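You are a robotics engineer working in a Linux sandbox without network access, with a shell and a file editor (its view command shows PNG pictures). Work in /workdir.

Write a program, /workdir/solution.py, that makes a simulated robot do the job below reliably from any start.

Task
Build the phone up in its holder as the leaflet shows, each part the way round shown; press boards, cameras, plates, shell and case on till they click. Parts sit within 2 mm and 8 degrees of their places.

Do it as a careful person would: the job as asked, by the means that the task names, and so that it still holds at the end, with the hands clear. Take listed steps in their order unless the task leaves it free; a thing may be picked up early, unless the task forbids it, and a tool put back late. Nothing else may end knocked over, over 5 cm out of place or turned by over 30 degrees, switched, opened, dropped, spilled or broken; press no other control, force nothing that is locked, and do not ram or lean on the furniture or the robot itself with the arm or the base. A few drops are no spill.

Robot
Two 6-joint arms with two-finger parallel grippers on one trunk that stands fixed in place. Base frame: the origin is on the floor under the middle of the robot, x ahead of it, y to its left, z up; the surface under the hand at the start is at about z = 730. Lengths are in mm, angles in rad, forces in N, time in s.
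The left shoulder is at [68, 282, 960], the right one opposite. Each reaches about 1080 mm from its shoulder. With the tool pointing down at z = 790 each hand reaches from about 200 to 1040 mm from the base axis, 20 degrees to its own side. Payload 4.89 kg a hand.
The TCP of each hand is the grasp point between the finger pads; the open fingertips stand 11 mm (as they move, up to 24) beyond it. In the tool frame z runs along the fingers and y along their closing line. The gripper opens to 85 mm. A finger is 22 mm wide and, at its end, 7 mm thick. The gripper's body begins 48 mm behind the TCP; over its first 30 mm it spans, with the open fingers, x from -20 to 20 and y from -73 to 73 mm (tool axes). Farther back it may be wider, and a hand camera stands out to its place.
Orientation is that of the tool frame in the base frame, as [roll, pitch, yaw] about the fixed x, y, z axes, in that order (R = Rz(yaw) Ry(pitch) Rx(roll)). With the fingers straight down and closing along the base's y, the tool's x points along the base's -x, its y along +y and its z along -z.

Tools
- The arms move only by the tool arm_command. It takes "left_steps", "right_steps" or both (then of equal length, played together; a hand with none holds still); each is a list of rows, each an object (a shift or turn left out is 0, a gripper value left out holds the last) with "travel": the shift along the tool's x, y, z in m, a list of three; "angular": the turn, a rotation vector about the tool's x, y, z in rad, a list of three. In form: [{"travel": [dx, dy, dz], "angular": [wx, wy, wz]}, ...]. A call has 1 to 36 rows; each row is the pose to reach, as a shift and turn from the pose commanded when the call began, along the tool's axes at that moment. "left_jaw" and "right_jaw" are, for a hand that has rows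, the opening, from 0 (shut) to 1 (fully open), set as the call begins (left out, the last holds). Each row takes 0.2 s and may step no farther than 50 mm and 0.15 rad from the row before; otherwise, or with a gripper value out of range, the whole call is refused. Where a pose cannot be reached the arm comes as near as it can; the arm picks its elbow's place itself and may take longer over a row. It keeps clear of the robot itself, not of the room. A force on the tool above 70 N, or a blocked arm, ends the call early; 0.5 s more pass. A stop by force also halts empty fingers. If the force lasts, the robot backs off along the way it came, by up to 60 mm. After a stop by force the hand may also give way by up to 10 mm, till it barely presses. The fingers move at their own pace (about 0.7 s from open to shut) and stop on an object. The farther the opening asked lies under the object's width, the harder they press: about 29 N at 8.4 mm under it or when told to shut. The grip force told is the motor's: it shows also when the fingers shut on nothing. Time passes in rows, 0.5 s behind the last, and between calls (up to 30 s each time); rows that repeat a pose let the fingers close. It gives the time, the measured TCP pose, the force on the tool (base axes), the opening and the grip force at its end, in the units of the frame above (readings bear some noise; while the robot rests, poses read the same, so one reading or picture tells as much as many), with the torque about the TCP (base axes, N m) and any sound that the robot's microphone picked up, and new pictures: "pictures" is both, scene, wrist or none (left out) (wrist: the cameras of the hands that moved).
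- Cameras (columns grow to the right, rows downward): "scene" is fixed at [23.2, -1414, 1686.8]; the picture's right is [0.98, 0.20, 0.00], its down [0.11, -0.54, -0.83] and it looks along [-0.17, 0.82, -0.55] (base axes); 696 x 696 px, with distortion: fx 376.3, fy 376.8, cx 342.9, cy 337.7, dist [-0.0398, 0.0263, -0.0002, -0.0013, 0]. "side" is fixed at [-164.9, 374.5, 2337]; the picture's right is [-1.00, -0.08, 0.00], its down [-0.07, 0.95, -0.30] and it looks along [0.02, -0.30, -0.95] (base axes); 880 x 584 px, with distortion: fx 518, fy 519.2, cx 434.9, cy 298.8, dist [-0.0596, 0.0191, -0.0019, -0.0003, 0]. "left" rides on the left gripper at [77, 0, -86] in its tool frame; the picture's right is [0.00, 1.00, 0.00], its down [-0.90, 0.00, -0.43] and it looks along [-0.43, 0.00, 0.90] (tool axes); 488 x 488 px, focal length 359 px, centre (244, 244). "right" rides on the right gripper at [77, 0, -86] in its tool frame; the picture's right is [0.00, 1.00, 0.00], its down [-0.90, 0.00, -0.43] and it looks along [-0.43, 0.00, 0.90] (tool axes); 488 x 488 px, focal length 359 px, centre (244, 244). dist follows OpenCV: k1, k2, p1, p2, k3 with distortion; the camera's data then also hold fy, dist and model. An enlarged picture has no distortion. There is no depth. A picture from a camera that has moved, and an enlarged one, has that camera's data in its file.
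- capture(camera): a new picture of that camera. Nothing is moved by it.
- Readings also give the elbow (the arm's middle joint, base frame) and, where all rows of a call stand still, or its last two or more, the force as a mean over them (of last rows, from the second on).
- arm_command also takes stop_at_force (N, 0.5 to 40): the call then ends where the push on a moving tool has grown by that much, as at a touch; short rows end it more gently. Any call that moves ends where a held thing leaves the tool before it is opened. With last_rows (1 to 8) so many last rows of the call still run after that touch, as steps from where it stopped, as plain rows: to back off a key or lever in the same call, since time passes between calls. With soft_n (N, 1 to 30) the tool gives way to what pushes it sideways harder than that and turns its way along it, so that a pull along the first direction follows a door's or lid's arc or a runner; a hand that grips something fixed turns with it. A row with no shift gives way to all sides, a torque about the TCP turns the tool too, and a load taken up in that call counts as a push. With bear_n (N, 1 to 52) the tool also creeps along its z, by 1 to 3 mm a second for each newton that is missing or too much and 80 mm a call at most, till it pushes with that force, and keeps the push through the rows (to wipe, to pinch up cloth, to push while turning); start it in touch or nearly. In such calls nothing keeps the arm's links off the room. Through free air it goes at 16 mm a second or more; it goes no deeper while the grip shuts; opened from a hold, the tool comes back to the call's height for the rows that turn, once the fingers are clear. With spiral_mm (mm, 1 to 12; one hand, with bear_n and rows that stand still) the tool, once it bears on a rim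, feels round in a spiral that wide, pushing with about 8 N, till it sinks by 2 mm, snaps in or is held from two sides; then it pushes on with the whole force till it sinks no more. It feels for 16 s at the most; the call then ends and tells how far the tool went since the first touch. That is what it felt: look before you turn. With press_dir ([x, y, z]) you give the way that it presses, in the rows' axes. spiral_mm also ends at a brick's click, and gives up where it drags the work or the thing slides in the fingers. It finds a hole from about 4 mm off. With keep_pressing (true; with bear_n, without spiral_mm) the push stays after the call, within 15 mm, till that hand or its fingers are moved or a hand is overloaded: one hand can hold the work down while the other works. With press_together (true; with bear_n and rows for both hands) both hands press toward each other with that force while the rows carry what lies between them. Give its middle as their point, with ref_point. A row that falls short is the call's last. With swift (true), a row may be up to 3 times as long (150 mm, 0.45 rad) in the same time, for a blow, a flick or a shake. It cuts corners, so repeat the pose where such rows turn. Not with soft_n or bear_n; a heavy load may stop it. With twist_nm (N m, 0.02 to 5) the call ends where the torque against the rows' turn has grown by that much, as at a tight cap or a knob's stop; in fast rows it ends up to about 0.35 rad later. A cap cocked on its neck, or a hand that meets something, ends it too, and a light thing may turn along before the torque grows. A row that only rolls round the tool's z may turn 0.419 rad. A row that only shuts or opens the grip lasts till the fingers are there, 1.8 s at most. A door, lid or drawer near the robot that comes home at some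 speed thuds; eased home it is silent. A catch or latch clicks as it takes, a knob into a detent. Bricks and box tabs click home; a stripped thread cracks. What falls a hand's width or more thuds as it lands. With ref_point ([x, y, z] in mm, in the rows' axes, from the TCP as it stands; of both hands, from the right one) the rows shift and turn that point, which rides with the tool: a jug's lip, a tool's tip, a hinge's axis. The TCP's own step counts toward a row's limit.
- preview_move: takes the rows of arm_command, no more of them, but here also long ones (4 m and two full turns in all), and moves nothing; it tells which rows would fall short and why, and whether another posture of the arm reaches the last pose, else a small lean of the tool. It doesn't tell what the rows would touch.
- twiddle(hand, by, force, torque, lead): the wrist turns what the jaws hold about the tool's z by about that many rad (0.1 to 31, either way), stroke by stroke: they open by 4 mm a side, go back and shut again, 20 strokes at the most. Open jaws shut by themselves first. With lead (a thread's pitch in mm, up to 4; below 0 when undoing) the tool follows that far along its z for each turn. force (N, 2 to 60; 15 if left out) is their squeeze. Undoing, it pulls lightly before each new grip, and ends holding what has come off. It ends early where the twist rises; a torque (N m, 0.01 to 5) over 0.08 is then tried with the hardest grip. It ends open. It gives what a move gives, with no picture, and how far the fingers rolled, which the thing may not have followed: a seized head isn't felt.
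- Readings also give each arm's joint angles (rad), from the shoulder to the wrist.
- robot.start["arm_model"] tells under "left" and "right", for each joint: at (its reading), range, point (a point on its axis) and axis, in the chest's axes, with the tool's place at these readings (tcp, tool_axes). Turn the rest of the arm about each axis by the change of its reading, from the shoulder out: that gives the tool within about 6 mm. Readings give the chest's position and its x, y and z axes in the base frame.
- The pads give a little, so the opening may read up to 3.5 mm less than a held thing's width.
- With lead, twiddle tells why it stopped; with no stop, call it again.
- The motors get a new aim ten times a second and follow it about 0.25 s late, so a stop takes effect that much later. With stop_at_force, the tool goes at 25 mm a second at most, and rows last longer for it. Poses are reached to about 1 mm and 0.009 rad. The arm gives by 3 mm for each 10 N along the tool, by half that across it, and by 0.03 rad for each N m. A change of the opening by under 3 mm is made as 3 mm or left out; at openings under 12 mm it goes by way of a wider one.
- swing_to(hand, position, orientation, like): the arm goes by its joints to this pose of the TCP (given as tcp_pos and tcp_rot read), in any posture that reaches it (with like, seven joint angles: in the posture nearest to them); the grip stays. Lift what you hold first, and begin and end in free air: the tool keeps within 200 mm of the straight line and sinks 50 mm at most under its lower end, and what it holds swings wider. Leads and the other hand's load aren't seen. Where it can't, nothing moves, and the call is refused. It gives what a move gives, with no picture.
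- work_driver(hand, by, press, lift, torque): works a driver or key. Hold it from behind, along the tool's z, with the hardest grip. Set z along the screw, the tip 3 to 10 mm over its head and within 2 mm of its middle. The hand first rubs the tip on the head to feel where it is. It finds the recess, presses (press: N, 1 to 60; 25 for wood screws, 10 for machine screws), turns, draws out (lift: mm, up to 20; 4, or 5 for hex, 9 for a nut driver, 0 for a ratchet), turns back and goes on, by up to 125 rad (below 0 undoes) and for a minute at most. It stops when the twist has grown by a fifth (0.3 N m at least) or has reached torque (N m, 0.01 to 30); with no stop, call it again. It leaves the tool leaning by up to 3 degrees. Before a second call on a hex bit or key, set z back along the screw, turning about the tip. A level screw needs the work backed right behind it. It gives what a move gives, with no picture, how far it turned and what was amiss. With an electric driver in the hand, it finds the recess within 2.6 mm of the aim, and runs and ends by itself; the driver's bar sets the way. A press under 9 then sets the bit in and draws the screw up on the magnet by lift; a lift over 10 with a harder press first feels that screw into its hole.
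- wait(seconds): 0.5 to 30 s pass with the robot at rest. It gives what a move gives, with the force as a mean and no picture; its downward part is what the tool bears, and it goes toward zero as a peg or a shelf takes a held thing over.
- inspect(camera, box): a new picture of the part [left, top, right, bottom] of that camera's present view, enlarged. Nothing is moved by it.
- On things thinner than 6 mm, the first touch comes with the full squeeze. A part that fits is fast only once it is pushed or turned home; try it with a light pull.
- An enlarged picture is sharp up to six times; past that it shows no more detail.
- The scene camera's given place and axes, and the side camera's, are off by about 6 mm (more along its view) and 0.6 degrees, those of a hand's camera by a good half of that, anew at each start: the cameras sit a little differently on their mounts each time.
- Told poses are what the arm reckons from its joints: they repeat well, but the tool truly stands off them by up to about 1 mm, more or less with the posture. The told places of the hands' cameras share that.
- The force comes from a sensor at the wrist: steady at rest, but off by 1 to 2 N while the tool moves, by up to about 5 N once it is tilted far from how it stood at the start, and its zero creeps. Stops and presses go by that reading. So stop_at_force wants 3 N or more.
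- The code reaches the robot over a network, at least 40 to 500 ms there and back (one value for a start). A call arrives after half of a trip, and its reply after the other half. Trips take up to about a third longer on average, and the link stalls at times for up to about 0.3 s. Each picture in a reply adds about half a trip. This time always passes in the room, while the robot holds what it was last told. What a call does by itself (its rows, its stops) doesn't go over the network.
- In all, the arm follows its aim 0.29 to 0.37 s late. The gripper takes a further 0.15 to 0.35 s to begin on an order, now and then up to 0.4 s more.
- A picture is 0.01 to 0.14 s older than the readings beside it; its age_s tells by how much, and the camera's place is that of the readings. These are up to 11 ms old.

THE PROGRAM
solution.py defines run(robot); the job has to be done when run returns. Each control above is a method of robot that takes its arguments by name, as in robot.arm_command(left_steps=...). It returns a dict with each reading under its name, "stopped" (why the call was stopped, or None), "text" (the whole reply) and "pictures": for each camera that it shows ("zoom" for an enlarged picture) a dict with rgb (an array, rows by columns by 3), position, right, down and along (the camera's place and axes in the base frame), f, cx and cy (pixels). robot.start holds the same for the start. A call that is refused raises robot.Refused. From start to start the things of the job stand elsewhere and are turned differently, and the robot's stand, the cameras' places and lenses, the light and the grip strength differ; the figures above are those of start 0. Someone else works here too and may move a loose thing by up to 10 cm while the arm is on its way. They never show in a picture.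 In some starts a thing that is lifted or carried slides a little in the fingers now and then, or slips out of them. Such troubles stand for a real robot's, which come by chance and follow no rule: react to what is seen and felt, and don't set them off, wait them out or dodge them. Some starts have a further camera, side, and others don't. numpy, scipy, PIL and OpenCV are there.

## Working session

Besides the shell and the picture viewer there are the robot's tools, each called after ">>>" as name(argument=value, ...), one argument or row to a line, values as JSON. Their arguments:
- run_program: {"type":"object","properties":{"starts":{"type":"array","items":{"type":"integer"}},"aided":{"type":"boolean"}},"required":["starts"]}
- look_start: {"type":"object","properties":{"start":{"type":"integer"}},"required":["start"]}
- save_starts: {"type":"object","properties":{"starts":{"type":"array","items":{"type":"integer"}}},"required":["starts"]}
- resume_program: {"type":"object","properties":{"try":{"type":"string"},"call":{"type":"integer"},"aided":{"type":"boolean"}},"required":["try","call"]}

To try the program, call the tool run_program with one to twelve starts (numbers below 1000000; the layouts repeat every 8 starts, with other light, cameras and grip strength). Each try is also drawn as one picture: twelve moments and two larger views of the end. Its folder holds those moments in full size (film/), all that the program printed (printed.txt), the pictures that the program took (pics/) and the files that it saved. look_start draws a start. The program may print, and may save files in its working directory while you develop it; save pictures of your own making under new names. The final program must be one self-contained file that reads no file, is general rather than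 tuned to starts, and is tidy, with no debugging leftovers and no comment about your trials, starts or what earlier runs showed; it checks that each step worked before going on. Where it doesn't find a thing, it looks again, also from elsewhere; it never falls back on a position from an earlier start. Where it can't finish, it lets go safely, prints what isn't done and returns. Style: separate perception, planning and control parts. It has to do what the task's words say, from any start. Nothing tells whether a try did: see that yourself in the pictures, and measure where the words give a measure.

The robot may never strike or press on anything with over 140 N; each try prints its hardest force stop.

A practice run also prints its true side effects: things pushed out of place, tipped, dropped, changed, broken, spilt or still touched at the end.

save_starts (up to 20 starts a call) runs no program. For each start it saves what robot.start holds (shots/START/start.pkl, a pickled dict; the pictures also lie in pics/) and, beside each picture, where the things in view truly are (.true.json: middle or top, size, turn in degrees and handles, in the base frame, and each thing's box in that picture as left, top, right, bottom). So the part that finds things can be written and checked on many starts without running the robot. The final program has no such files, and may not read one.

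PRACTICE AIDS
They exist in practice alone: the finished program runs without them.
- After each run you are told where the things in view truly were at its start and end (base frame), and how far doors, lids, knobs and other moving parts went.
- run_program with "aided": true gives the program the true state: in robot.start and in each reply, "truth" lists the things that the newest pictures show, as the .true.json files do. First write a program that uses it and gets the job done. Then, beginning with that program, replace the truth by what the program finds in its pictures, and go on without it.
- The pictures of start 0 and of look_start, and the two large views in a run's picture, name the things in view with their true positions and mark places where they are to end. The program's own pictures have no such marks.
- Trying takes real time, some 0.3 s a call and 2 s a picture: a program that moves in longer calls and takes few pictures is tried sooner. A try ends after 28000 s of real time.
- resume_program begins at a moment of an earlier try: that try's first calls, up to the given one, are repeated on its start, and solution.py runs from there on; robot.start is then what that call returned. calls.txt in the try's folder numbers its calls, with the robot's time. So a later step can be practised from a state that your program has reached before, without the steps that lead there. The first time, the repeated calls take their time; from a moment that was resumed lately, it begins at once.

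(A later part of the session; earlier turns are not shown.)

```bash
cd /workdir; ls -la dev dev/src runs; wc -l dev/src/*.py
```

```text
dev:
total 78312
drwxr-xr-x 3 agent agent     4096 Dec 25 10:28 .
drwxr-xr-x 7 agent agent     4096 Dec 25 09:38 ..
-rw-r--r-- 1 agent agent      855 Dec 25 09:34 b0.py
-rw-r--r-- 1 agent agent     2791 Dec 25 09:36 b1.py
-rw-r--r-- 1 agent agent     1741 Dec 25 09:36 b2.py
-rw-r--r-- 1 agent agent 80034809 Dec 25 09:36 ba.pkl
-rw-r--r-- 1 agent agent     3264 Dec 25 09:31 base.py
-rw-r--r-- 1 agent agent      590 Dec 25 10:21 build.py
-rw-r--r-- 1 agent agent     5374 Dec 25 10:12 cal.pkl
-rw-r--r-- 1 agent agent      679 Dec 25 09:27 e1.py
-rw-r--r-- 1 agent agent     1598 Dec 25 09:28 e2.py
-rw-r--r-- 1 agent agent     1523 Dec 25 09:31 e3.py
-rw-r--r-- 1 agent agent     1572 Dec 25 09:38 e4.py
-rw-r--r-- 1 agent agent    17713 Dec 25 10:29 fits.pkl
-rw-r--r-- 1 agent agent     4671 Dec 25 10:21 hooks.py
-rw-r--r-- 1 agent agent     1498 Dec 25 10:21 lib.py
-rw-r--r-- 1 agent agent      757 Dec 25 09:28 mont.py
-rw-r--r-- 1 agent agent      758 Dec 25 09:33 pm.py
drwxr-xr-x 2 agent agent     4096 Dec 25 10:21 src
-rw-r--r-- 1 agent agent      372 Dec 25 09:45 t_cal.py
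-rw-r--r-- 1 agent agent     4320 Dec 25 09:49 t_dims.py
-rw-r--r-- 1 agent agent      692 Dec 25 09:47 t_fit.py
-rw-r--r-- 1 agent agent      602 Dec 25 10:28 t_meas.py
-rw-r--r-- 1 agent agent     1911 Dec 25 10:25 t_mot.py
-rw-r--r-- 1 agent agent     1542 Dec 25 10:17 t_plan.py
-rw-r--r-- 1 agent agent      941 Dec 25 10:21 t_search.py
-rw-r--r-- 1 agent agent     1325 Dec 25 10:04 t_tray.py
-rw-r--r-- 1 agent agent      837 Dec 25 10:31 t_v.py
-rw-r--r-- 1 agent agent     2671 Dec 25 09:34 vis.py
-rw-r--r-- 1 agent agent     1579 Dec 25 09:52 x1.py
-rw-r--r-- 1 agent agent      939 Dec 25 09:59 x2.py
-rw-r--r-- 1 agent agent     1790 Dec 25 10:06 x3.py

dev/src:
total 84
drwxr-xr-x 2 agent agent  4096 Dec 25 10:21 .
drwxr-xr-x 3 agent agent  4096 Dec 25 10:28 ..
-rw-r--r-- 1 agent agent  2369 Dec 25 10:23 00_geometry.py
-rw-r--r-- 1 agent agent  6796 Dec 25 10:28 10_models.py
-rw-r--r-- 1 agent agent 20270 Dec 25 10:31 20_perception.py
-rw-r--r-- 1 agent agent  5287 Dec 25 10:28 25_finding.py
-rw-r--r-- 1 agent agent 13513 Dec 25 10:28 30_planning.py
-rw-r--r-- 1 agent agent  6547 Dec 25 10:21 40_control.py
-rw-r--r-- 1 agent agent 10185 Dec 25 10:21 50_job.py

runs:
total 64
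drwxr-xr-x 16 agent agent 4096 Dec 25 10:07 .
drwxr-xr-x  7 agent agent 4096 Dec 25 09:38 ..
drwxr-xr-x  4 agent agent 4096 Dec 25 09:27 002_start0
drwxr-xr-x  4 agent agent 4096 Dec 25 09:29 003_start0
drwxr-xr-x  4 agent agent 4096 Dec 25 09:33 004_start3
drwxr-xr-x  4 agent agent 4096 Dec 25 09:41 005_start10
drwxr-xr-x  4 agent agent 4096 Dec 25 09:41 005_start11
drwxr-xr-x  4 agent agent 4096 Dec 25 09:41 005_start12
drwxr-xr-x  4 agent agent 4096 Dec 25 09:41 005_start13
drwxr-xr-x  4 agent agent 4096 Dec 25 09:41 005_start14
drwxr-xr-x  4 agent agent 4096 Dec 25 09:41 005_start15
drwxr-xr-x  4 agent agent 4096 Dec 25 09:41 005_start8
drwxr-xr-x  4 agent agent 4096 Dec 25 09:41 005_start9
drwxr-xr-x  4 agent agent 4096 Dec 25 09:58 006_start3
drwxr-xr-x  4 agent agent 4096 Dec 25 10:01 007_start3
drwxr-xr-x  4 agent agent 4096 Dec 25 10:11 008_start3
   88 dev/src/00_geometry.py
  134 dev/src/10_models.py
  417 dev/src/20_perception.py
  100 dev/src/25_finding.py
  260 dev/src/30_planning.py
  132 dev/src/40_control.py
  228 dev/src/50_job.py
 1359 total
```

```bash
cd /workdir/dev; cat src/00_geometry.py src/10_models.py
```

```text
"""Builds the phone up in its holder, in the order of the leaflet.

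Parts of this file: geometry, models (what the things look like and where they belong),
perception (finding things in the hand cameras' pictures), planning (grasps that clear the
surroundings), control (arm moves) and the job. Lengths are in mm, angles in rad, forces in N.
"""
import copy
from collections import namedtuple
from dataclasses import dataclass

import cv2
import numpy as np
from scipy.ndimage import gaussian_filter1d
from scipy.optimize import least_squares
from scipy.spatial.transform import Rotation

# ======================================================================================
# Geometry
# ======================================================================================

rad = np.radians
inv = np.linalg.inv
norm = np.linalg.norm
EX, EY, EZ = np.eye(3)


def pose(position=(0, 0, 0), rotation=None):
    T = np.eye(4)
    T[:3, 3] = position
    if rotation is not None:
        T[:3, :3] = rotation
    return T


def shift(x=0.0, y=0.0, z=0.0):
    return pose((x, y, z))


def turn(axis, angle):
    return pose(rotation=cv2.Rodrigues(np.asarray(axis, float) * angle)[0])


def twist(x):
    """The pose of a six-vector: shift, then rotation vector."""
    return pose(x[:3], cv2.Rodrigues(np.array(x[3:6], float))[0])


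def untwist(T):
    return np.r_[T[:3, 3], Rotation.from_matrix(T[:3, :3]).as_rotvec()]


def apply(T, points):
    return np.asarray(points, float) @ T[:3, :3].T + T[:3, 3]


def unit(v):
    return v / np.maximum(norm(v, axis=-1, keepdims=True), 1e-12)


def placed(T, position):
    """T's orientation at another position."""
    return pose(position, T[:3, :3])


def heading(T):
    return np.arctan2(T[1, 0], T[0, 0])


def tilt(T):
    return np.arccos(np.clip(T[2, 2], -1, 1))


def angle_between(A, B):
    return np.arccos(np.clip((np.trace(A[:3, :3].T @ B[:3, :3]) - 1) / 2, -1, 1))


def levelled(T):
    """T turned the least way so that the axis nearest to the vertical is vertical."""
    k = np.argmax(np.abs(T[2, :3]))
    up = T[:3, k] * np.sign(T[2, k])
    return placed(turn(unit(np.cross(up, EZ)), np.arccos(min(1.0, up[2]))) @ T, T[:3, 3])


def box_corners(low, high):
    return np.array([[x, y, z] for x in (low[0], high[0]) for y in (low[1], high[1])
                     for z in (low[2], high[2])], float)


# ======================================================================================
# Models
# ======================================================================================
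# A thing's frame has its origin under its middle. For a phone part the right way round it is
# parallel to the chassis's frame: y towards the camera end, x away from the SIM slot, z up.

Prism = namedtuple('Prism', 'x y sx sy z0 z1 colour corner fillet traced', defaults=(0.0, 0.0, True))
Prism.__doc__ = 'An upright prism on a rounded rectangle; with z0 == z1, a mark on a face.'

BLACK, DARK, GREY, SILVER, WHITE = (48, 48, 48), (66, 66, 67), (125, 125, 125), (165, 160, 150), (200, 196, 186)
GREEN, BLUE, NAVY, RED = (42, 88, 58), (44, 70, 118), (64, 84, 128), (162, 52, 46)
ORANGE, COPPER, GOLD, YELLOW, PINK = (200, 116, 37), (180, 115, 50), (200, 157, 55), (195, 143, 32), (208, 88, 140)


def mark(x, y, sx, sy, z, colour, corner=0.0):
    return Prism(x, y, sx, sy, z, z, colour, corner)


def disc(x, y, diameter, z0, z1, colour):
    return Prism(x, y, diameter, diameter, z0, z1, colour, diameter / 2)


def block(x, y, sx, sy, z0, z1, colour, inset=0.0):
    """A box whose sides lie in the shade, so that only the outline of its top shows well."""
    shaded = tuple(0.6 * c for c in colour)
    return [Prism(x, y, sx, sy, z0, z1, shaded, traced=False), mark(x, y, sx - inset, sy - inset, z1, colour)]


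LOOKS = {
    'main board': [
        *block(0, 0, 34.2, 26.2, 0, 1.0, GREEN),
        *block(10.04, 4.53, 10.1, 11.1, 1.0, 2.2, BLACK),
        *block(10.29, -7.55, 10.5, 7.05, 1.0, 2.7, ORANGE),
        *block(-6.83, 0, 17.2, 22.9, 1.0, 2.7, SILVER)],
    'large camera': [
        Prism(0, 0, 13.5, 13.5, 0, 5.5, BLACK, fillet=0.4),
        disc(0, 0, 10.8, 5.5, 6.15, DARK),
        disc(0, 0, 9.3, 6.3, 6.3, BLACK)],
    'small camera': [
        Prism(0, 0, 10.1, 10.1, 0, 5.6, GOLD, fillet=0.4),
        disc(0, 0, 7.55, 5.6, 6.0, BLACK)],
    'earpiece': [
        Prism(0, 0, 15.2, 7.2, 0, 5.35, RED, fillet=0.9),
        mark(0, 0, 11.27, 4.04, 5.35, DARK)],
    'vibration motor': [
        Prism(0, 0, 13.5, 7, 0, 5.5, GREY, fillet=0.8, traced=False),
        mark(0, 0, 13.2, 6.8, 5.0, WHITE, 0.8)],
    'charging board': [
        *block(0, 0, 22.1, 18.8, 0, 1.0, BLUE),
        *block(0, 6.05, 18.1, 4.04, 1.0, 3.0, BLACK),
        *block(0, -5.36, 8.8, 7.5, 1.0, 4.3, SILVER, 0.8)],
    'loudspeaker': [
        *block(0, 0, 24.8, 18.8, 0, 5.4, BLACK, 0.4),
        mark(0, 0, 18.1, 12.1, 5.7, SILVER),
        mark(0, 0, 15.06, 9.03, 5.7, DARK, 2)],
    'battery': [
        *block(0, 0, 50.6, 62.8, 0, 6, SILVER, 1.0),
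        mark(0, 24.96, 46, 8, 6, ORANGE)],
    'board shield': block(0, 0, 34.1, 26.1, 0, 1.0, SILVER) + [
        disc(5.515 * i, 5.02 * j, 1.95, 1.0, 1.0, BLACK) for i in (-2, -1, 0, 1, 2) for j in (-1.5, -0.5, 0.5, 1.5)],
    'antenna plate': block(0, 0, 49, 18.8, 0, 1.0, WHITE) + [
        mark(s * x, s * y, sx, sy, 1.0, COPPER) for s in (1, -1)
        for x, y, sx, sy in ((21.1, 0, 1.4, 12), (16.55, -6, 9.1, 1.4), (12, -1.5, 1.4, 9), (8, 3, 8, 1.4))],
    'rear shell': [
        Prism(0, 0, 57.2, 128.4, 0, 5.6, NAVY, 8, 0.8),
        mark(18.48, 47.65, 14.9, 29.84, 5.6, BLACK, 6)],
    'SIM carrier': [
        *block(0, 0, 22.9, 14.3, 0, 1.8, DARK),
        mark(-10.4, 0, 2.1, 14.3, 1.8, SILVER),
        mark(2.04, 0, 12.14, 8.95, 1.8, PINK)],
    'bumper case': [
        Prism(0, 0, 61, 132.2, 0, 10.6, YELLOW, 10, 0.8),
        mark(18.3, 47.1, 16, 30.5, 10.6, BLACK)],
    'chassis': [
        Prism(0, 0, 57.2, 128.4, 3.0, 3.0, GREY, 8, traced=False),
        mark(18.66, 54.29, 2.4, 7.0, 2.9, GOLD),
        mark(18.66, 40.35, 2.2, 6.0, 2.9, GOLD),
        mark(18.66, 29.61, 6.0, 2.0, 2.9, GOLD),
        mark(0.0, 57.61, 8.0, 2.0, 2.9, GOLD),
        mark(-14.04, 20.07, 10.0, 4.0, 2.9, GOLD),
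        mark(12.04, -50.88, 7.0, 3.0, 2.9, GOLD),
        mark(-13.04, -50.88, 12.0, 3.0, 2.9, GOLD),
        mark(0.0, -11.04, 40.0, 50.0, 3.0, BLACK, 2),
        Prism(-7.1, 38.94, 34.8, 26.8, 5.5, 5.5, DARK, traced=False),
        mark(4.0, 38.94, 3.15, 14.15, 5.5, GOLD)],
    'chassis from afar': [
        mark(0, 0, 57.2, 128.4, 5, GREY, 8),
        mark(0.0, -11.04, 40.0, 50.0, 3.0, BLACK, 2),
        mark(-7.1, 38.94, 36, 28, 5.5, DARK)],
    'tray': [mark(0, 0, 265, 165, 0, DARK)],
}


@dataclass(frozen=True)
class Part:
    name: str
    side: str           # the arm that handles it, and the tray that it comes on
    stand: tuple        # its pedestal, in the tray's frame
    seat: tuple         # its place, in the chassis's frame
    guide: float        # how far the walls around that place rise above it
    ways: int           # how many headings look the same
    thumb: tuple        # where the shut fingers press on it: x and y from its middle, and their pitch
    clicks: bool
    tumbles: bool = False   # stout enough to rest on a side


PARTS = [
    Part('main board', 'left', (-2.5, -2.5), (-7.1, 38.94, 5.45), 4.2, 1, (0, 0, 0), True),
    Part('large camera', 'left', (-92.5, -2.5), (18.66, 54.29, 3), 3.0, 4, (5, 1, 0), True, True),
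    Part('small camera', 'left', (-2.5, -57.5), (18.66, 40.35, 3), 3.0, 4, (5, -2.5, 0), True, True),
    Part('vibration motor', 'left', (-92.5, -57.5), (18.66, 29.6, 3), 3.0, 2, (5, -4, 0), False, True),
    Part('earpiece', 'left', (87.5, 57.5), (0, 57.6, 3), 3.0, 2, (-4, 4, 0), False, True),
    Part('charging board', 'left', (87.5, -57.5), (-13.04, -50.88, 3), 4.4, 1, (0, -1, -25), True),
    Part('loudspeaker', 'left', (-92.5, 57.5), (12.04, -50.88, 3), 3.0, 2, (-4, 0, 0), False),
    Part('battery', 'right', (97.5, 32.5), (0, -7.7, 3), 3.0, 1, (0, 0, 0), False),
    Part('board shield', 'left', (87.5, -2.5), (-7.1, 38.94, 8.15), 1.8, 2, (0, 0, 0), True),
    Part('antenna plate', 'left', (-2.5, 57.5), (0, -50.88, 8.4), 1.6, 2, (0, 0, 0), True),
    Part('rear shell', 'right', (-92.5, -2.5), (0, 0, 6.0), 1.0, 1, (0, 0, 0), True),
    Part('SIM carrier', 'right', (97.5, -52.5), (-17.1, 38.94, 2.4), 1.0, 1, (0, 0, 0), False),
    Part('bumper case', 'right', (2.5, -2.5), (0, 0, 2.0), 1.0, 1, (0, 0, 0), True),
]

# Heights in the chassis's frame.
TABLE, MAT, TRAY, PEDESTAL, FLOOR, SAFE = -21.0, -20.0, -17.0, -10.0, 3.0, 26.0
PEDESTAL_SHARE = 0.75

# What stands in the fingers' way at the holder: x from, to, y from, to, top.
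CHASSIS_BLOCKS = [(-28.6, 28.6, -64.3, 64.3, 7.4), (-24, 24, -90, 90, 0)] + [
    (*x, *y, 10.1) for x in ((-25.5, -20), (6, 11.3)) for y in ((24.5, 30), (47, 53.5))] + [
    (*sorted((s * x0, s * x1)), *y, top) for s in (1, -1) for x0, x1, y, top in (
        (24.7, 25.8, (-56, -46), 10.1), (15, 22, (-41.4, -40.3), 10.1), (15, 22, (-61.5, -60.4), 10.1),
        (15, 34, (50, 70), 1.6), (15, 34, (-70, -50), 1.6))]
```

```bash
cd /workdir/dev; cat src/20_perception.py src/25_finding.py
```

```text
# ======================================================================================
# Perception
# ======================================================================================

def rounded_rectangle(sx, sy, radius):
    if radius <= 0:
        return np.array([[sx, sy], [-sx, sy], [-sx, -sy], [sx, -sy]]) / 2
    arcs = [np.array([a * (sx / 2 - radius), b * (sy / 2 - radius)])
            + radius * np.array([np.cos(t), np.sin(t)])
            for k, (a, b) in enumerate(((1, 1), (-1, 1), (-1, -1), (1, -1)))
            for t in (k + np.linspace(0, 1, 6)) * np.pi / 2]
    return np.array(arcs)


def prism_hull(p):
    rings = []
    for a in (0.0, np.pi / 4, np.pi / 2) if p.fillet else (0.0,):
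        inset, rise = p.fillet * (1 - np.cos(a)), p.fillet * (1 - np.sin(a))
        ring = rounded_rectangle(p.sx - 2 * inset, p.sy - 2 * inset, max(p.corner, p.fillet) - inset) + (p.x, p.y)
        rings += [np.c_[ring, np.full(len(ring), z)] for z in (p.z0 + rise, p.z1 - rise)]
    return np.vstack(rings)


def prism_edges(p, spacing):
    """Points on a prism's edges: place, direction, both faces' normals, outward direction, radius."""
    corner = max(p.corner - p.fillet, 0.0)
    hx, hy = p.sx / 2 - p.fillet - corner, p.sy / 2 - p.fillet - corner
    z0, z1 = p.z0 + p.fillet, p.z1 - p.fillet
    centre, rim, rows = np.array([p.x, p.y, 0.0]), [], []

    def spread(length, least):
        count = max(least, round(length / spacing))
        return (np.arange(count) + 0.5) / count

    for k in range(4):
        n = turn(EZ, k * np.pi / 2)[:3, 0]
        t = np.cross(EZ, n)
        depth, half = (hx, hy) if k % 2 == 0 else (hy, hx)
        pivot = centre + depth * n + half * t
        if half > 0.9:
            rim += [(centre + (depth + corner) * n + (2 * u - 1) * (half - 0.3) * t, n) for u in spread(2 * half, 2)]
        if corner > 0:
            for a in spread(corner * np.pi / 2, 1) * np.pi / 2:
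                m = np.cos(a) * n + np.sin(a) * t
                rim.append((pivot + corner * m, m))
        elif z1 - z0 > 2.5:
            rows += [(pivot + (z0 + u * (z1 - z0)) * EZ, EZ, n, t, n + t) for u in spread(z1 - z0, 2)]
    for point, n in rim:
        t = np.cross(EZ, n)
        if p.z0 == p.z1:
            rows.append((point + p.z1 * EZ, t, EZ, -EZ, n))
        else:
            rows += [(point + z1 * EZ, t, EZ, n, n + EZ), (point + z0 * EZ, t, -EZ, n, n - EZ)]
    return np.array(rows).reshape(-1, 5, 3)


class Shape:
    """A thing's looks: which edges and colours a camera sees of it."""

    def __init__(self, prisms):
        self.prisms = prisms
        self.hulls = [prism_hull(p) for p in prisms]
        points = np.vstack(self.hulls)
        self.low, self.high = points.min(0), points.max(0)
        self.size, self.middle = self.high - self.low, (self.low + self.high) / 2
        self.radius = norm(self.size) / 2
        self.corners = box_corners(self.low, self.high)
        spacing = np.clip(self.radius / 14, 0.9, 2.5)
        found = [(k, prism_edges(p, spacing)) for k, p in enumerate(prisms) if p.traced]
        self.edges = np.concatenate([rows for _, rows in found])
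        self.owner = np.concatenate([np.full(len(rows), k + 1) for k, rows in found])
        self.fillet = np.array([0.0] + [p.fillet for p in prisms])[self.owner]
        self.tints = tint(np.array([(0, 0, 0)] + [p.colour for p in prisms], np.float32))

    def paint(self, view, T):
        """A label image of the thing in that view: each pixel's prism, counted from 1."""
        eye = apply(inv(T), view.eye)
        labels = np.zeros(view.rgb.shape[:2], np.uint8)
        order = range(len(self.prisms))
        if eye[2] < self.prisms[0].z1:
            order = [k for k in reversed(order) if self.prisms[k].z1 > self.prisms[k].z0]
        for k in order:
            hull = cv2.convexHull(np.round(view.project(apply(T, self.hulls[k])) * 16).astype(np.int32))
            cv2.fillConvexPoly(labels, hull, k + 1, shift=4)
        return labels

    def outline(self, view, T, labels=None):
        """The visible edge points and their outward directions (own frame), and their indices."""
        place, along, first, second, out = self.edges.transpose(1, 0, 2)
        sight = unit(place - apply(inv(T), view.eye))
        across = unit(np.cross(along, sight))
        across *= np.sign((across * out).sum(1))[:, None]
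        points = place + self.fillet[:, None] * across
        keep = (((first * sight).sum(1) < 0) != ((second * sight).sum(1) < 0)) & (np.abs((along * sight).sum(1)) < 0.9)
        labels = self.paint(view, T) if labels is None else labels
        pixels = view.project(apply(T, points))
        step = 2 * unit(view.project(apply(T, points + 0.1 * across)) - pixels)
        behind = pick_pixels(labels, pixels + step)
        keep &= pick_pixels(labels, pixels - step) == self.owner
        keep &= (behind != self.owner) & np.any(self.tints[behind] != self.tints[self.owner], axis=1)
        keep &= pick_pixels(view.clear, pixels) > 0
        return points[keep], along[keep], np.flatnonzero(keep)


def pick_pixels(image, pixels):
    """The image's values at these pixels; 0 outside."""
    u, v = np.round(pixels).astype(int).T
    inside = (u >= 0) & (v >= 0) & (u < image.shape[1]) & (v < image.shape[0])
    return image[v * inside, u * inside] * inside


OPPONENT = np.array([[1, 1, 1], [4, -4, 0], [2.4, 2.4, -4.8]], np.float32)
DARK_FLOOR = 45
VIEW_SLACK = 0.3


def tint(rgb):
    """Colour as log brightness and two hues that hardly depend on the light."""
    channels = rgb @ OPPONENT.T
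    total = channels[..., :1] + DARK_FLOOR
    return np.concatenate([np.log(total), channels[..., 1:] / total], -1)


class View:
    """A hand camera's picture with the camera's place."""

    def __init__(self, picture, mount):
        self.rgb = np.asarray(picture['rgb'])
        u, _, v = np.linalg.svd(np.array([picture['right'], picture['down'], picture['along']], float).T)
        self.told = pose(picture['position'], u @ v)
        self.f = float(picture['f'])
        self.centre = np.array([picture['cx'], picture['cy']], float) - 0.5
        self.tint = tint(self.rgb.astype(np.float32))
        self.channels = self.rgb.astype(np.float32) @ OPPONENT.T
        self.clear = np.zeros(self.rgb.shape[:2], np.uint8)
        self.clear[4:-4, 4:-4] = 1
        self.fields = {}
        spots = np.mgrid[20:len(self.rgb) - 20:24, 20:len(self.rgb) - 20:24].reshape(2, -1).T
        self.grain = np.median(edge_profiles(self, spots, np.tile([1.0, 0.0], (len(spots), 1)), 2)[1])
        self.remount(mount)

    def remount(self, mount):
        self.pose = self.told @ mount
        self.eye, self.inverse = self.pose[:3, 3], inv(self.pose)

    def project(self, points):
        q = apply(self.inverse, points)
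        return q[..., :2] / np.maximum(q[..., 2:], 1.0) * self.f + self.centre

    def ray(self, pixel):
        return unit(self.pose[:3, :3] @ np.r_[(pixel - self.centre) / self.f, 1.0])

    def ground(self, pixel, z):
        ray = self.ray(np.asarray(pixel, float))
        return self.eye + ray * (z - self.eye[2]) / ray[2]

    def scale(self, point):
        """Pixels per mm at that point."""
        return self.f / max(apply(self.inverse, point)[2], 1.0)

    def hide(self, points):
        """Leaves out what lies behind the convex body with these corners."""
        cv2.fillConvexPoly(self.clear, cv2.convexHull(np.round(self.project(points)).astype(np.int32)), 0)

    def unhidden(self):
        twin = copy.copy(self)
        twin.clear = np.pad(np.ones_like(self.clear[4:-4, 4:-4]), 4)
        return twin

    def field(self, step):
        """Edge direction (as a doubled angle) and tint on a grid of that many pixels."""
        if step not in self.fields:
            smooth = cv2.GaussianBlur(self.tint, (0, 0), max(0.8, 0.4 * step))
            gx, gy = (cv2.Sobel(smooth, cv2.CV_32F, *d, scale=max(2, step) / 8) for d in ((1, 0), (0, 1)))
            double = np.dstack([(gx * gx - gy * gy).sum(2), (2 * gx * gy).sum(2)])
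            double /= (gx * gx + gy * gy).sum(2)[..., None] + 0.07 ** 2
            double = cv2.GaussianBlur(double, (0, 0), 0.5 * step)
            self.fields[step] = np.ascontiguousarray(np.dstack([double, smooth])[::step, ::step].transpose(2, 0, 1))
        return self.fields[step]


def tint_agreement(seen, expected):
    """1 where the tints (first axis) are alike, falling to 0."""
    gap = ((seen[0] - expected[0]) / 0.9) ** 2 + ((seen[1] - expected[1]) ** 2 + (seen[2] - expected[2]) ** 2) / 0.55 ** 2
    return np.exp(-gap)


def face_samples(shape, view, labels, count=48):
    """Pixels inside the thing's faces, with the tint to expect and a weight that favours small faces."""
    x, y, w, h = cv2.boundingRect(labels)
    patch = cv2.copyMakeBorder(labels[y:y + h, x:x + w], 1, 1, 1, 1, cv2.BORDER_CONSTANT) if w else labels[:1, :1] * 0
    square = np.ones((3, 3), np.uint8)
    v, u = np.nonzero((patch > 0) & (cv2.erode(patch, square) == cv2.dilate(patch, square)))
    pixels, tints = np.c_[u + x - 1, v + y - 1], shape.tints[patch[v, u]]
    visible = pick_pixels(view.clear, pixels) > 0
    pixels, tints = pixels[visible], tints[visible]
    if len(pixels) < 4:
        return np.zeros((0, 2)), np.zeros((0, 3))
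    _, group, sizes = np.unique(tints[:, 0], return_inverse=True, return_counts=True)
    order = np.argsort(group, kind='stable')
    weight = np.cumsum(sizes[group[order]] ** -0.5)
    chosen = order[np.searchsorted(weight, (np.arange(count) + 0.5) / count * weight[-1])]
    return pixels[chosen], tints[chosen]


def match_map(shape, view, T, reach, step):
    """How well the thing, posed so, matches the picture at each shift of up to reach grid steps."""
    labels = shape.paint(view, T)
    points, along, _ = shape.outline(view, T, labels)
    inner, tints = face_samples(shape, view, labels)
    if len(points) < 8 or not len(inner):
        return np.zeros((2 * reach + 1,) * 2)
    few = slice(None, None, len(points) // 90 + 1)
    pixels = view.project(apply(T, points[few]))
    tx, ty = unit(view.project(apply(T, points[few] + 0.1 * along[few])) - pixels).T
    key = (step, reach)
    if key not in view.fields:
        padded = np.pad(view.field(step), ((0, 0), (reach, reach + 1), (reach, reach + 1)))
        view.fields[key] = np.lib.stride_tricks.sliding_window_view(padded, (2 * reach + 1,) * 2, axis=(1, 2))
    windows = view.fields[key]
    u, v = np.round(pixels / step).astype(int).T
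    edges = np.tensordot(np.array([ty * ty - tx * tx, -2 * tx * ty], np.float32), windows[:2, v, u], 2) / len(u)
    u, v = np.round(inner / step).astype(int).T
    return edges + tint_agreement(windows[2:, v, u], tints.T[..., None, None]).mean(0)


def best_shift(shape, view, T, reach_mm, cell_mm):
    """The best match near T: its score and the pixel where the thing's middle then lies."""
    middle = apply(T, shape.middle)
    scale = view.scale(middle)
    step = max(1, round(cell_mm * scale))
    reach = int(np.ceil(reach_mm * scale / step))
    scores = match_map(shape, view, T, reach, step)
    v, u = np.unravel_index(scores.argmax(), scores.shape)
    return scores[v, u], view.project(middle) + (np.array([u, v]) - reach) * step


def edge_profiles(view, pixels, normals, reach):
    """Edge strength across each model edge, at steps of half a pixel."""
    offsets = np.arange(-reach - 3, reach + 3.01, 0.5)
    along = np.c_[normals[:, 1], -normals[:, 0]]
    profile = 0
    for side in (-2.0, -0.7, 0.7, 2.0):
        at = ((pixels + side * along)[:, None] + offsets[:, None] * normals[:, None]).astype(np.float32)
        profile = profile + cv2.remap(view.channels, at[..., 0], at[..., 1], cv2.INTER_LINEAR,
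                                      borderMode=cv2.BORDER_REPLICATE) / 4
    slope = norm(2 * gaussian_filter1d(profile, 2.0, axis=1, order=1) * (1, 0.7, 0.7), axis=2)
    slope /= profile[..., 0].mean(1, keepdims=True) + DARK_FLOOR
    return offsets[5:-5], slope[:, 5:-5]


def trace(shape, view, T, reach):
    """Matches the model's edge points to the picture's edges within reach pixels.

    Gives the points (own frame), the pixels found, the edges' normals and a weight from 0 to 1.
    """
    points, along, _ = shape.outline(view, T)
    if not len(points):
        return points, np.zeros((0, 2)), np.zeros((0, 2)), np.zeros(0)
    pixels = view.project(apply(T, points))
    tangent = unit(view.project(apply(T, points + 0.1 * along)) - pixels)
    normals = np.c_[-tangent[:, 1], tangent[:, 0]]
    offsets, slope = edge_profiles(view, pixels, normals, np.ceil(reach))
    left, mid, right = slope[:, :-2], slope[:, 1:-1], slope[:, 2:]
    strength = mid ** 3 / (mid ** 3 + (0.012 + 2.5 * view.grain) ** 3) * ((mid >= left) & (mid > right))
    best = (strength * mid ** 0.4 * np.exp(-(offsets[1:-1] / reach) ** 2)).argmax(1)
    at = np.arange(len(best)), best
    bend = np.minimum(left[at] - 2 * mid[at] + right[at], -1e-9)
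    offset = offsets[1:-1][best] + np.clip(0.25 * (left[at] - right[at]) / bend, -0.5, 0.5)
    return points, pixels + offset[:, None] * normals, normals, strength[at]


class Sighting(namedtuple('Sighting', 'pose edges colour poses')):
    """A fitted pose, the share of edges and of colour that the pictures bear out, and each view's own pose."""

    def score(self):
        return self.edges + 0.5 * self.colour


def refine(shape, views, T, reaches=(8, 5, 3, 2), prior=None):
    """Moves T till the model's edges lie on the pictures' edges.

    Each view may be off by a little, as the arm's readings are. The prior is a pose and a
    6 x 6 weight matrix for deviations from it, in the thing's frame.
    """
    count = len(views)
    slack = np.zeros((count, 3))
    for reach in reaches:
        traced = [trace(shape, view, shift(*d) @ T, reach) for view, d in zip(views, slack)]
        for _ in range(3):
            H = np.diag([0.5] * 3 + [0.5 * shape.radius ** 2] * 3 + [VIEW_SLACK ** -2] * 3 * count)
            g = np.r_[np.zeros(6), -slack.ravel() / VIEW_SLACK ** 2]
            for k, (view, (points, found, normals, weight)) in enumerate(zip(views, traced)):
                own = shift(*slack[k]) @ T
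                q = apply(view.inverse @ own, points)
                miss = ((found - view.project(apply(own, points))) * normals).sum(1)
                pull = np.c_[normals, -(normals * q[:, :2]).sum(1) / q[:, 2]] * view.f / q[:, 2:] @ view.inverse[:3, :3]
                J = np.zeros((len(points), len(g)))
                J[:, :3], J[:, 6 + 3 * k:9 + 3 * k] = pull @ T[:3, :3], pull * (count > 1)
                J[:, 3:6] = np.cross(points, J[:, :3])
                w = 0.3 * weight / (1 + (miss / (0.35 * reach)) ** 2)
                H, g = H + (J.T * w) @ J, g + J.T @ (w * miss)
            if prior is not None:
                H[:6, :6] += prior[1]
                g[:6] += prior[1] @ untwist(inv(T) @ prior[0])
            step = np.linalg.solve(H, g)
            T, slack = T @ twist(step), slack + step[6:].reshape(-1, 3)
    poses = [shift(*d) @ T for d in slack]
    return Sighting(T, *support(shape, views, poses), poses)


def top_shows(shape, views, sighting):
    """Whether the pictures show the markings that the thing bears on its top."""
    found = [edge_support(shape, view, T)[shape.owner[shape.outline(view, T)[2]] > 1] for view, T in zip(views, sighting.poses)]
    return tilt(sighting.pose) < rad(50) and np.concatenate(found + [np.zeros(4)]).mean() > 0.3


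def edge_support(shape, view, T):
    points, found, _, weight = trace(shape, view, T, 2)
    return weight * np.exp(-(norm(found - view.project(apply(T, points)), axis=1) / 1.5) ** 2)


def support(shape, views, poses):
    """From 0 to 1: the share of the model's edges that the pictures show, and how alike the colours are."""
    edges, tints = [], []
    for view, T in zip(views, poses):
        edges.append(edge_support(shape, view, T))
        pixels, expected = face_samples(shape, view, shape.paint(view, T), 120)
        u, v = pixels.astype(int).T
        tints.append(tint_agreement(view.tint[v, u].T, expected.T))
    edges, tints = np.concatenate(edges), np.concatenate(tints)
    return edges.sum() / max(len(edges), 12), tints.sum() / max(len(tints), 1)


def meeting_point(views, pixels):
    """The point nearest to the rays through these pixels, and by how much they miss it."""
    across = [np.eye(3) - np.outer(r, r) for r in (v.ray(p) for v, p in zip(views, pixels))]
    point = np.linalg.solve(sum(across), sum(A @ v.eye for A, v in zip(across, views)))
    return point, max(norm(A @ (point - v.eye)) for A, v in zip(across, views))


def centred(shape, T, point):
    """T shifted so that the thing's middle lies at that point."""
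    return placed(T, point - T[:3, :3] @ shape.middle)


def best_matches(shape, view, guesses, reach_mm, cell_mm):
    """Each guess shifted across the view to where it matches best: scores and poses, the best first."""
    matches = []
    for T in guesses:
        score, pixel = best_shift(shape, view, T, reach_mm, cell_mm)
        distance = norm(apply(T, shape.middle) - view.eye)
        matches.append((score, centred(shape, T, view.eye + distance * view.ray(pixel))))
    return sorted(matches, key=lambda match: -match[0])


def leanings(shape, T, turns, tilts):
    """T turned about the vertical and leant to eight sides, about the thing's middle."""
    leans = [np.eye(4)] + [turn((np.cos(a), np.sin(a), 0), t) for t in tilts for a in np.arange(8) * np.pi / 4]
    middle = apply(T, shape.middle)
    return [centred(shape, turn(EZ, heading_of(T) + a) @ lean @ turn(EZ, -heading_of(T)) @ T, middle)
            for a in turns for lean in leans]


def heading_of(T):
    """The heading of the first of the thing's axes that lies about level."""
    k = 0 if abs(T[2, 0]) < 0.8 else 1
    return np.arctan2(T[1, k], T[0, k])


def stereo_fit(shape, views, guesses, reach_mm=9, keep=5):
    """The pose that fits two or more close views best, starting from these guesses."""
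    cell = np.clip(shape.radius / 35, 0.35, 1.0)
    matches = []
    for T in guesses:
        scores, pixels = zip(*(best_shift(shape, view, T, reach_mm, cell) for view in views))
        point, miss = meeting_point(views, pixels)
        matches.append((np.mean(scores) - 0.1 * max(miss - cell, 0), centred(shape, T, point)))
    matches.sort(key=lambda match: -match[0])
    return max((refine(shape, views, T, (10, 7, 5, 3, 2)) for _, T in matches[:keep]), key=Sighting.score)


SHAPES = {name: Shape(prisms) for name, prisms in LOOKS.items()}


def calibrate(views, chassis):
    """How the camera sits on its mount, and the chassis's pose, from views of the empty chassis."""
    shape, fits = SHAPES['chassis'], []
    middle = apply(chassis, shape.middle)
    for view in views:
        guesses = [shift(*(deeper * unit(middle - view.eye))) @ chassis for deeper in range(-24, 25, 4)]
        fits.append(refine(shape, [view], best_matches(shape, view, guesses, 14, 0.6)[0][1], (4, 3, 2)))
    mount = np.zeros(6)
    for _ in range(2):
        traced = [trace(shape, view, fit.pose, 2) for view, fit in zip(views, fits)]

        def misses(x):
            rows = [mount_weight * x[:6], [300 * x[9], 300 * x[10]]]
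            for k, (view, (points, found, normals, weight)) in enumerate(zip(views, traced)):
                wobble = x[12 + 6 * k:18 + 6 * k]
                view.remount(twist(x[:6]) @ twist(wobble))
                miss = ((view.project(apply(chassis @ twist(x[6:12]), points)) - found) * normals).sum(1)
                rows += [miss * weight, wobble_weight * wobble]
            return np.concatenate(rows)

        mount_weight, wobble_weight = np.array([0.15, 0.15, 0.05, 80, 80, 80]), np.repeat([3, 1200], 3)
        size = np.tile(np.repeat([1, 0.01], 3), 2 + len(views))
        x = least_squares(misses, np.r_[mount, np.zeros(6 + 6 * len(views))], x_scale=size, loss='soft_l1').x
        misses(x)
        mount, chassis = x[:6], levelled(chassis @ twist(x[6:12]))
        fits = [refine(shape, [view], chassis, (3, 2)) for view in views]
    quality = min(fit.edges for fit in fits)
    for view in views:
        view.remount(twist(mount))
    return twist(mount), chassis, quality


TUMBLED = [turn(EX, np.pi), turn(EX, np.pi / 2), turn(EY, np.pi / 2)]


def merit(sighting, doubt):
    """A sighting's score, less that doubt if it has the part tumbled: a bare side matches more easily."""
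    return sighting.score() - doubt * (tilt(sighting.pose) > rad(50))


def scan(shape, view, z, rests, headings, cell_mm, count):
    """The best matches anywhere in a picture from above: scores and poses, with the middle at height z."""
    middle = view.ground(view.centre, z)
    step = max(1, round(cell_mm * view.scale(middle)))
    reach = len(view.rgb) // (2 * step)
    guesses = [centred(shape, turn(EZ, a) @ rest, middle) for rest in rests for a in headings]
    maps = np.array([match_map(shape, view.unhidden(), T, reach, step) for T in guesses])
    grid = np.stack(np.meshgrid(*[np.arange(-reach, reach + 1)] * 2), -1).reshape(-1, 2) * step + view.centre
    best, found = maps.max(0) * pick_pixels(view.clear, grid).reshape(maps.shape[1:]), []
    for _ in range(count):
        v, u = np.unravel_index(best.argmax(), best.shape)
        point = view.ground(view.centre + (np.array([u, v]) - reach) * step, z)
        found.append((best[v, u], centred(shape, guesses[maps[:, v, u].argmax()], point)))
        cv2.circle(best, (int(u), int(v)), int(max(shape.radius, 8) / cell_mm), -9, -1)
    return found


def stiffness(T, frame, shifts, turns):
    """A prior at T that allows these deviations (mm and rad) along the axes of frame."""
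    R = np.kron(np.eye(2), frame[:3, :3].T @ T[:3, :3])
    return T, R.T @ np.diag(1 / np.square(np.r_[shifts, turns])) @ R


def find_flat(name, view, z, headings, cell_mm):
    """A large level thing at about height z, from one picture from above."""
    shape = SHAPES[name]
    score, T = scan(shape, view, z + shape.middle[2], [np.eye(4)], headings, cell_mm, 1)[0]
    prior = stiffness(T, np.eye(4), (50, 50, 0.1), (1e-3, 1e-3, 1))
    return score, levelled(refine(shape, [view], T, (12, 8, 5, 3), prior).pose)


def glimpse(shape, view, T):
    """A part's pose from one distant picture, which tells little of its height."""
    reaches = (4, 3, 2) if shape.radius < 30 else (9, 6, 4, 2)
    sighting = refine(shape, [view], T, reaches, stiffness(T, np.eye(4), (20, 20, 3), (0.15, 0.15, 1)))
    shown = view.clear[shape.paint(view, sighting.pose) > 0]
    return sighting._replace(edges=sighting.edges * shown.sum() / max(shown.size, 1))


def search(part, view, z):
    """Where the part may lie in a picture from above, the likeliest first."""
    shape, sightings = SHAPES[part.name], []
    cell = np.clip(shape.radius / 14, 1.1, 3.5)
    headings = np.arange(0, 2 * np.pi / part.ways - 0.01, rad(15 if shape.radius < 30 else 7.5))
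    spots = scan(shape, view, z + shape.middle[2], [np.eye(4)], headings, cell, 6)
    if part.tumbles:
        spots += scan(shape, view, z + shape.middle[2], TUMBLED, headings, cell, 3)
    for _, T in spots:
        guesses = leanings(shape, T, rad([-5, 0, 5]), rad([24 if shape.radius < 30 else 8]))
        sightings += [max((glimpse(shape, view, G) for _, G in best_matches(shape, view, guesses, 3 * cell, cell / 2)[:3]),
                          key=Sighting.score)]
    return sorted(sightings, key=lambda sighting: -merit(sighting, 0.4))


def measure(part, views, T):
    """The part's pose from close views, however it leans or lies."""
    shape = SHAPES[part.name]
    middle = apply(T, shape.middle)
    rests = [levelled(T)]
    if part.tumbles:
        rests += [levelled(T) @ turn(axis, k * np.pi / 2) for axis, k in ((EX, 1), (EX, 2), (EX, 3), (EY, 1), (EY, 3))]
    fits = []
    for rest in (centred(shape, rest, middle) for rest in rests):
        free = stereo_fit(shape, views, [T] * (not fits) + leanings(shape, rest, [0], rad([14, 27])), keep=2 if fits else 5)
        flat = centred(shape, levelled(free.pose), apply(free.pose, shape.middle))
        level = refine(shape, views, flat, (8, 5, 3, 2), stiffness(flat, np.eye(4), (9, 9, 9), (1e-4, 1e-4, 1)))
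        fits.append(level if level.score() > free.score() - 0.06 else free)
    return max(fits, key=lambda sighting: merit(sighting, 0.15))


def follow(part, view, T, tool):
    """The pose of a part that lies at about T, from the picture taken just before gripping it."""
    shape = SHAPES[part.name]
    near = best_matches(shape, view, [T], 5, 0.4)[0][1]
    prior = stiffness(T, tool, (5, 5, 0.15), (0.02, 0.02, 0.1))
    return refine(shape, [view], near, (10, 6, 4, 3), prior)


def in_hand(part, view, T, tool):
    """The pose of a held part that was last known at T; it may have slid or swivelled between the pads."""
    shape = SHAPES[part.name]
    firm = stiffness(T, tool, (1, 1, 0.3), (0.02, 0.03, 0.02))
    still = refine(shape, [view], T, (14, 9, 6, 4, 3), firm)
    middle = apply(T, shape.middle)
    guesses = [centred(shape, turn(tool[:3, 1], a) @ T, middle + d * tool[:3, 2])
               for a in rad([0, -7, 7, -15, 15, -25, 25]) for d in (-2, 0, 2, 5)]
    loose = [refine(shape, [view], G, (10, 6, 4, 3), stiffness(G, tool, (5, 5, 2), (0.05, 0.2, 0.03)))
             for _, G in best_matches(shape, view, guesses, 8, np.clip(shape.radius / 40, 0.3, 1))[:3]]
    slid = max(loose, key=Sighting.score)
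    return slid if slid.edges > still.edges + 0.06 else still
```

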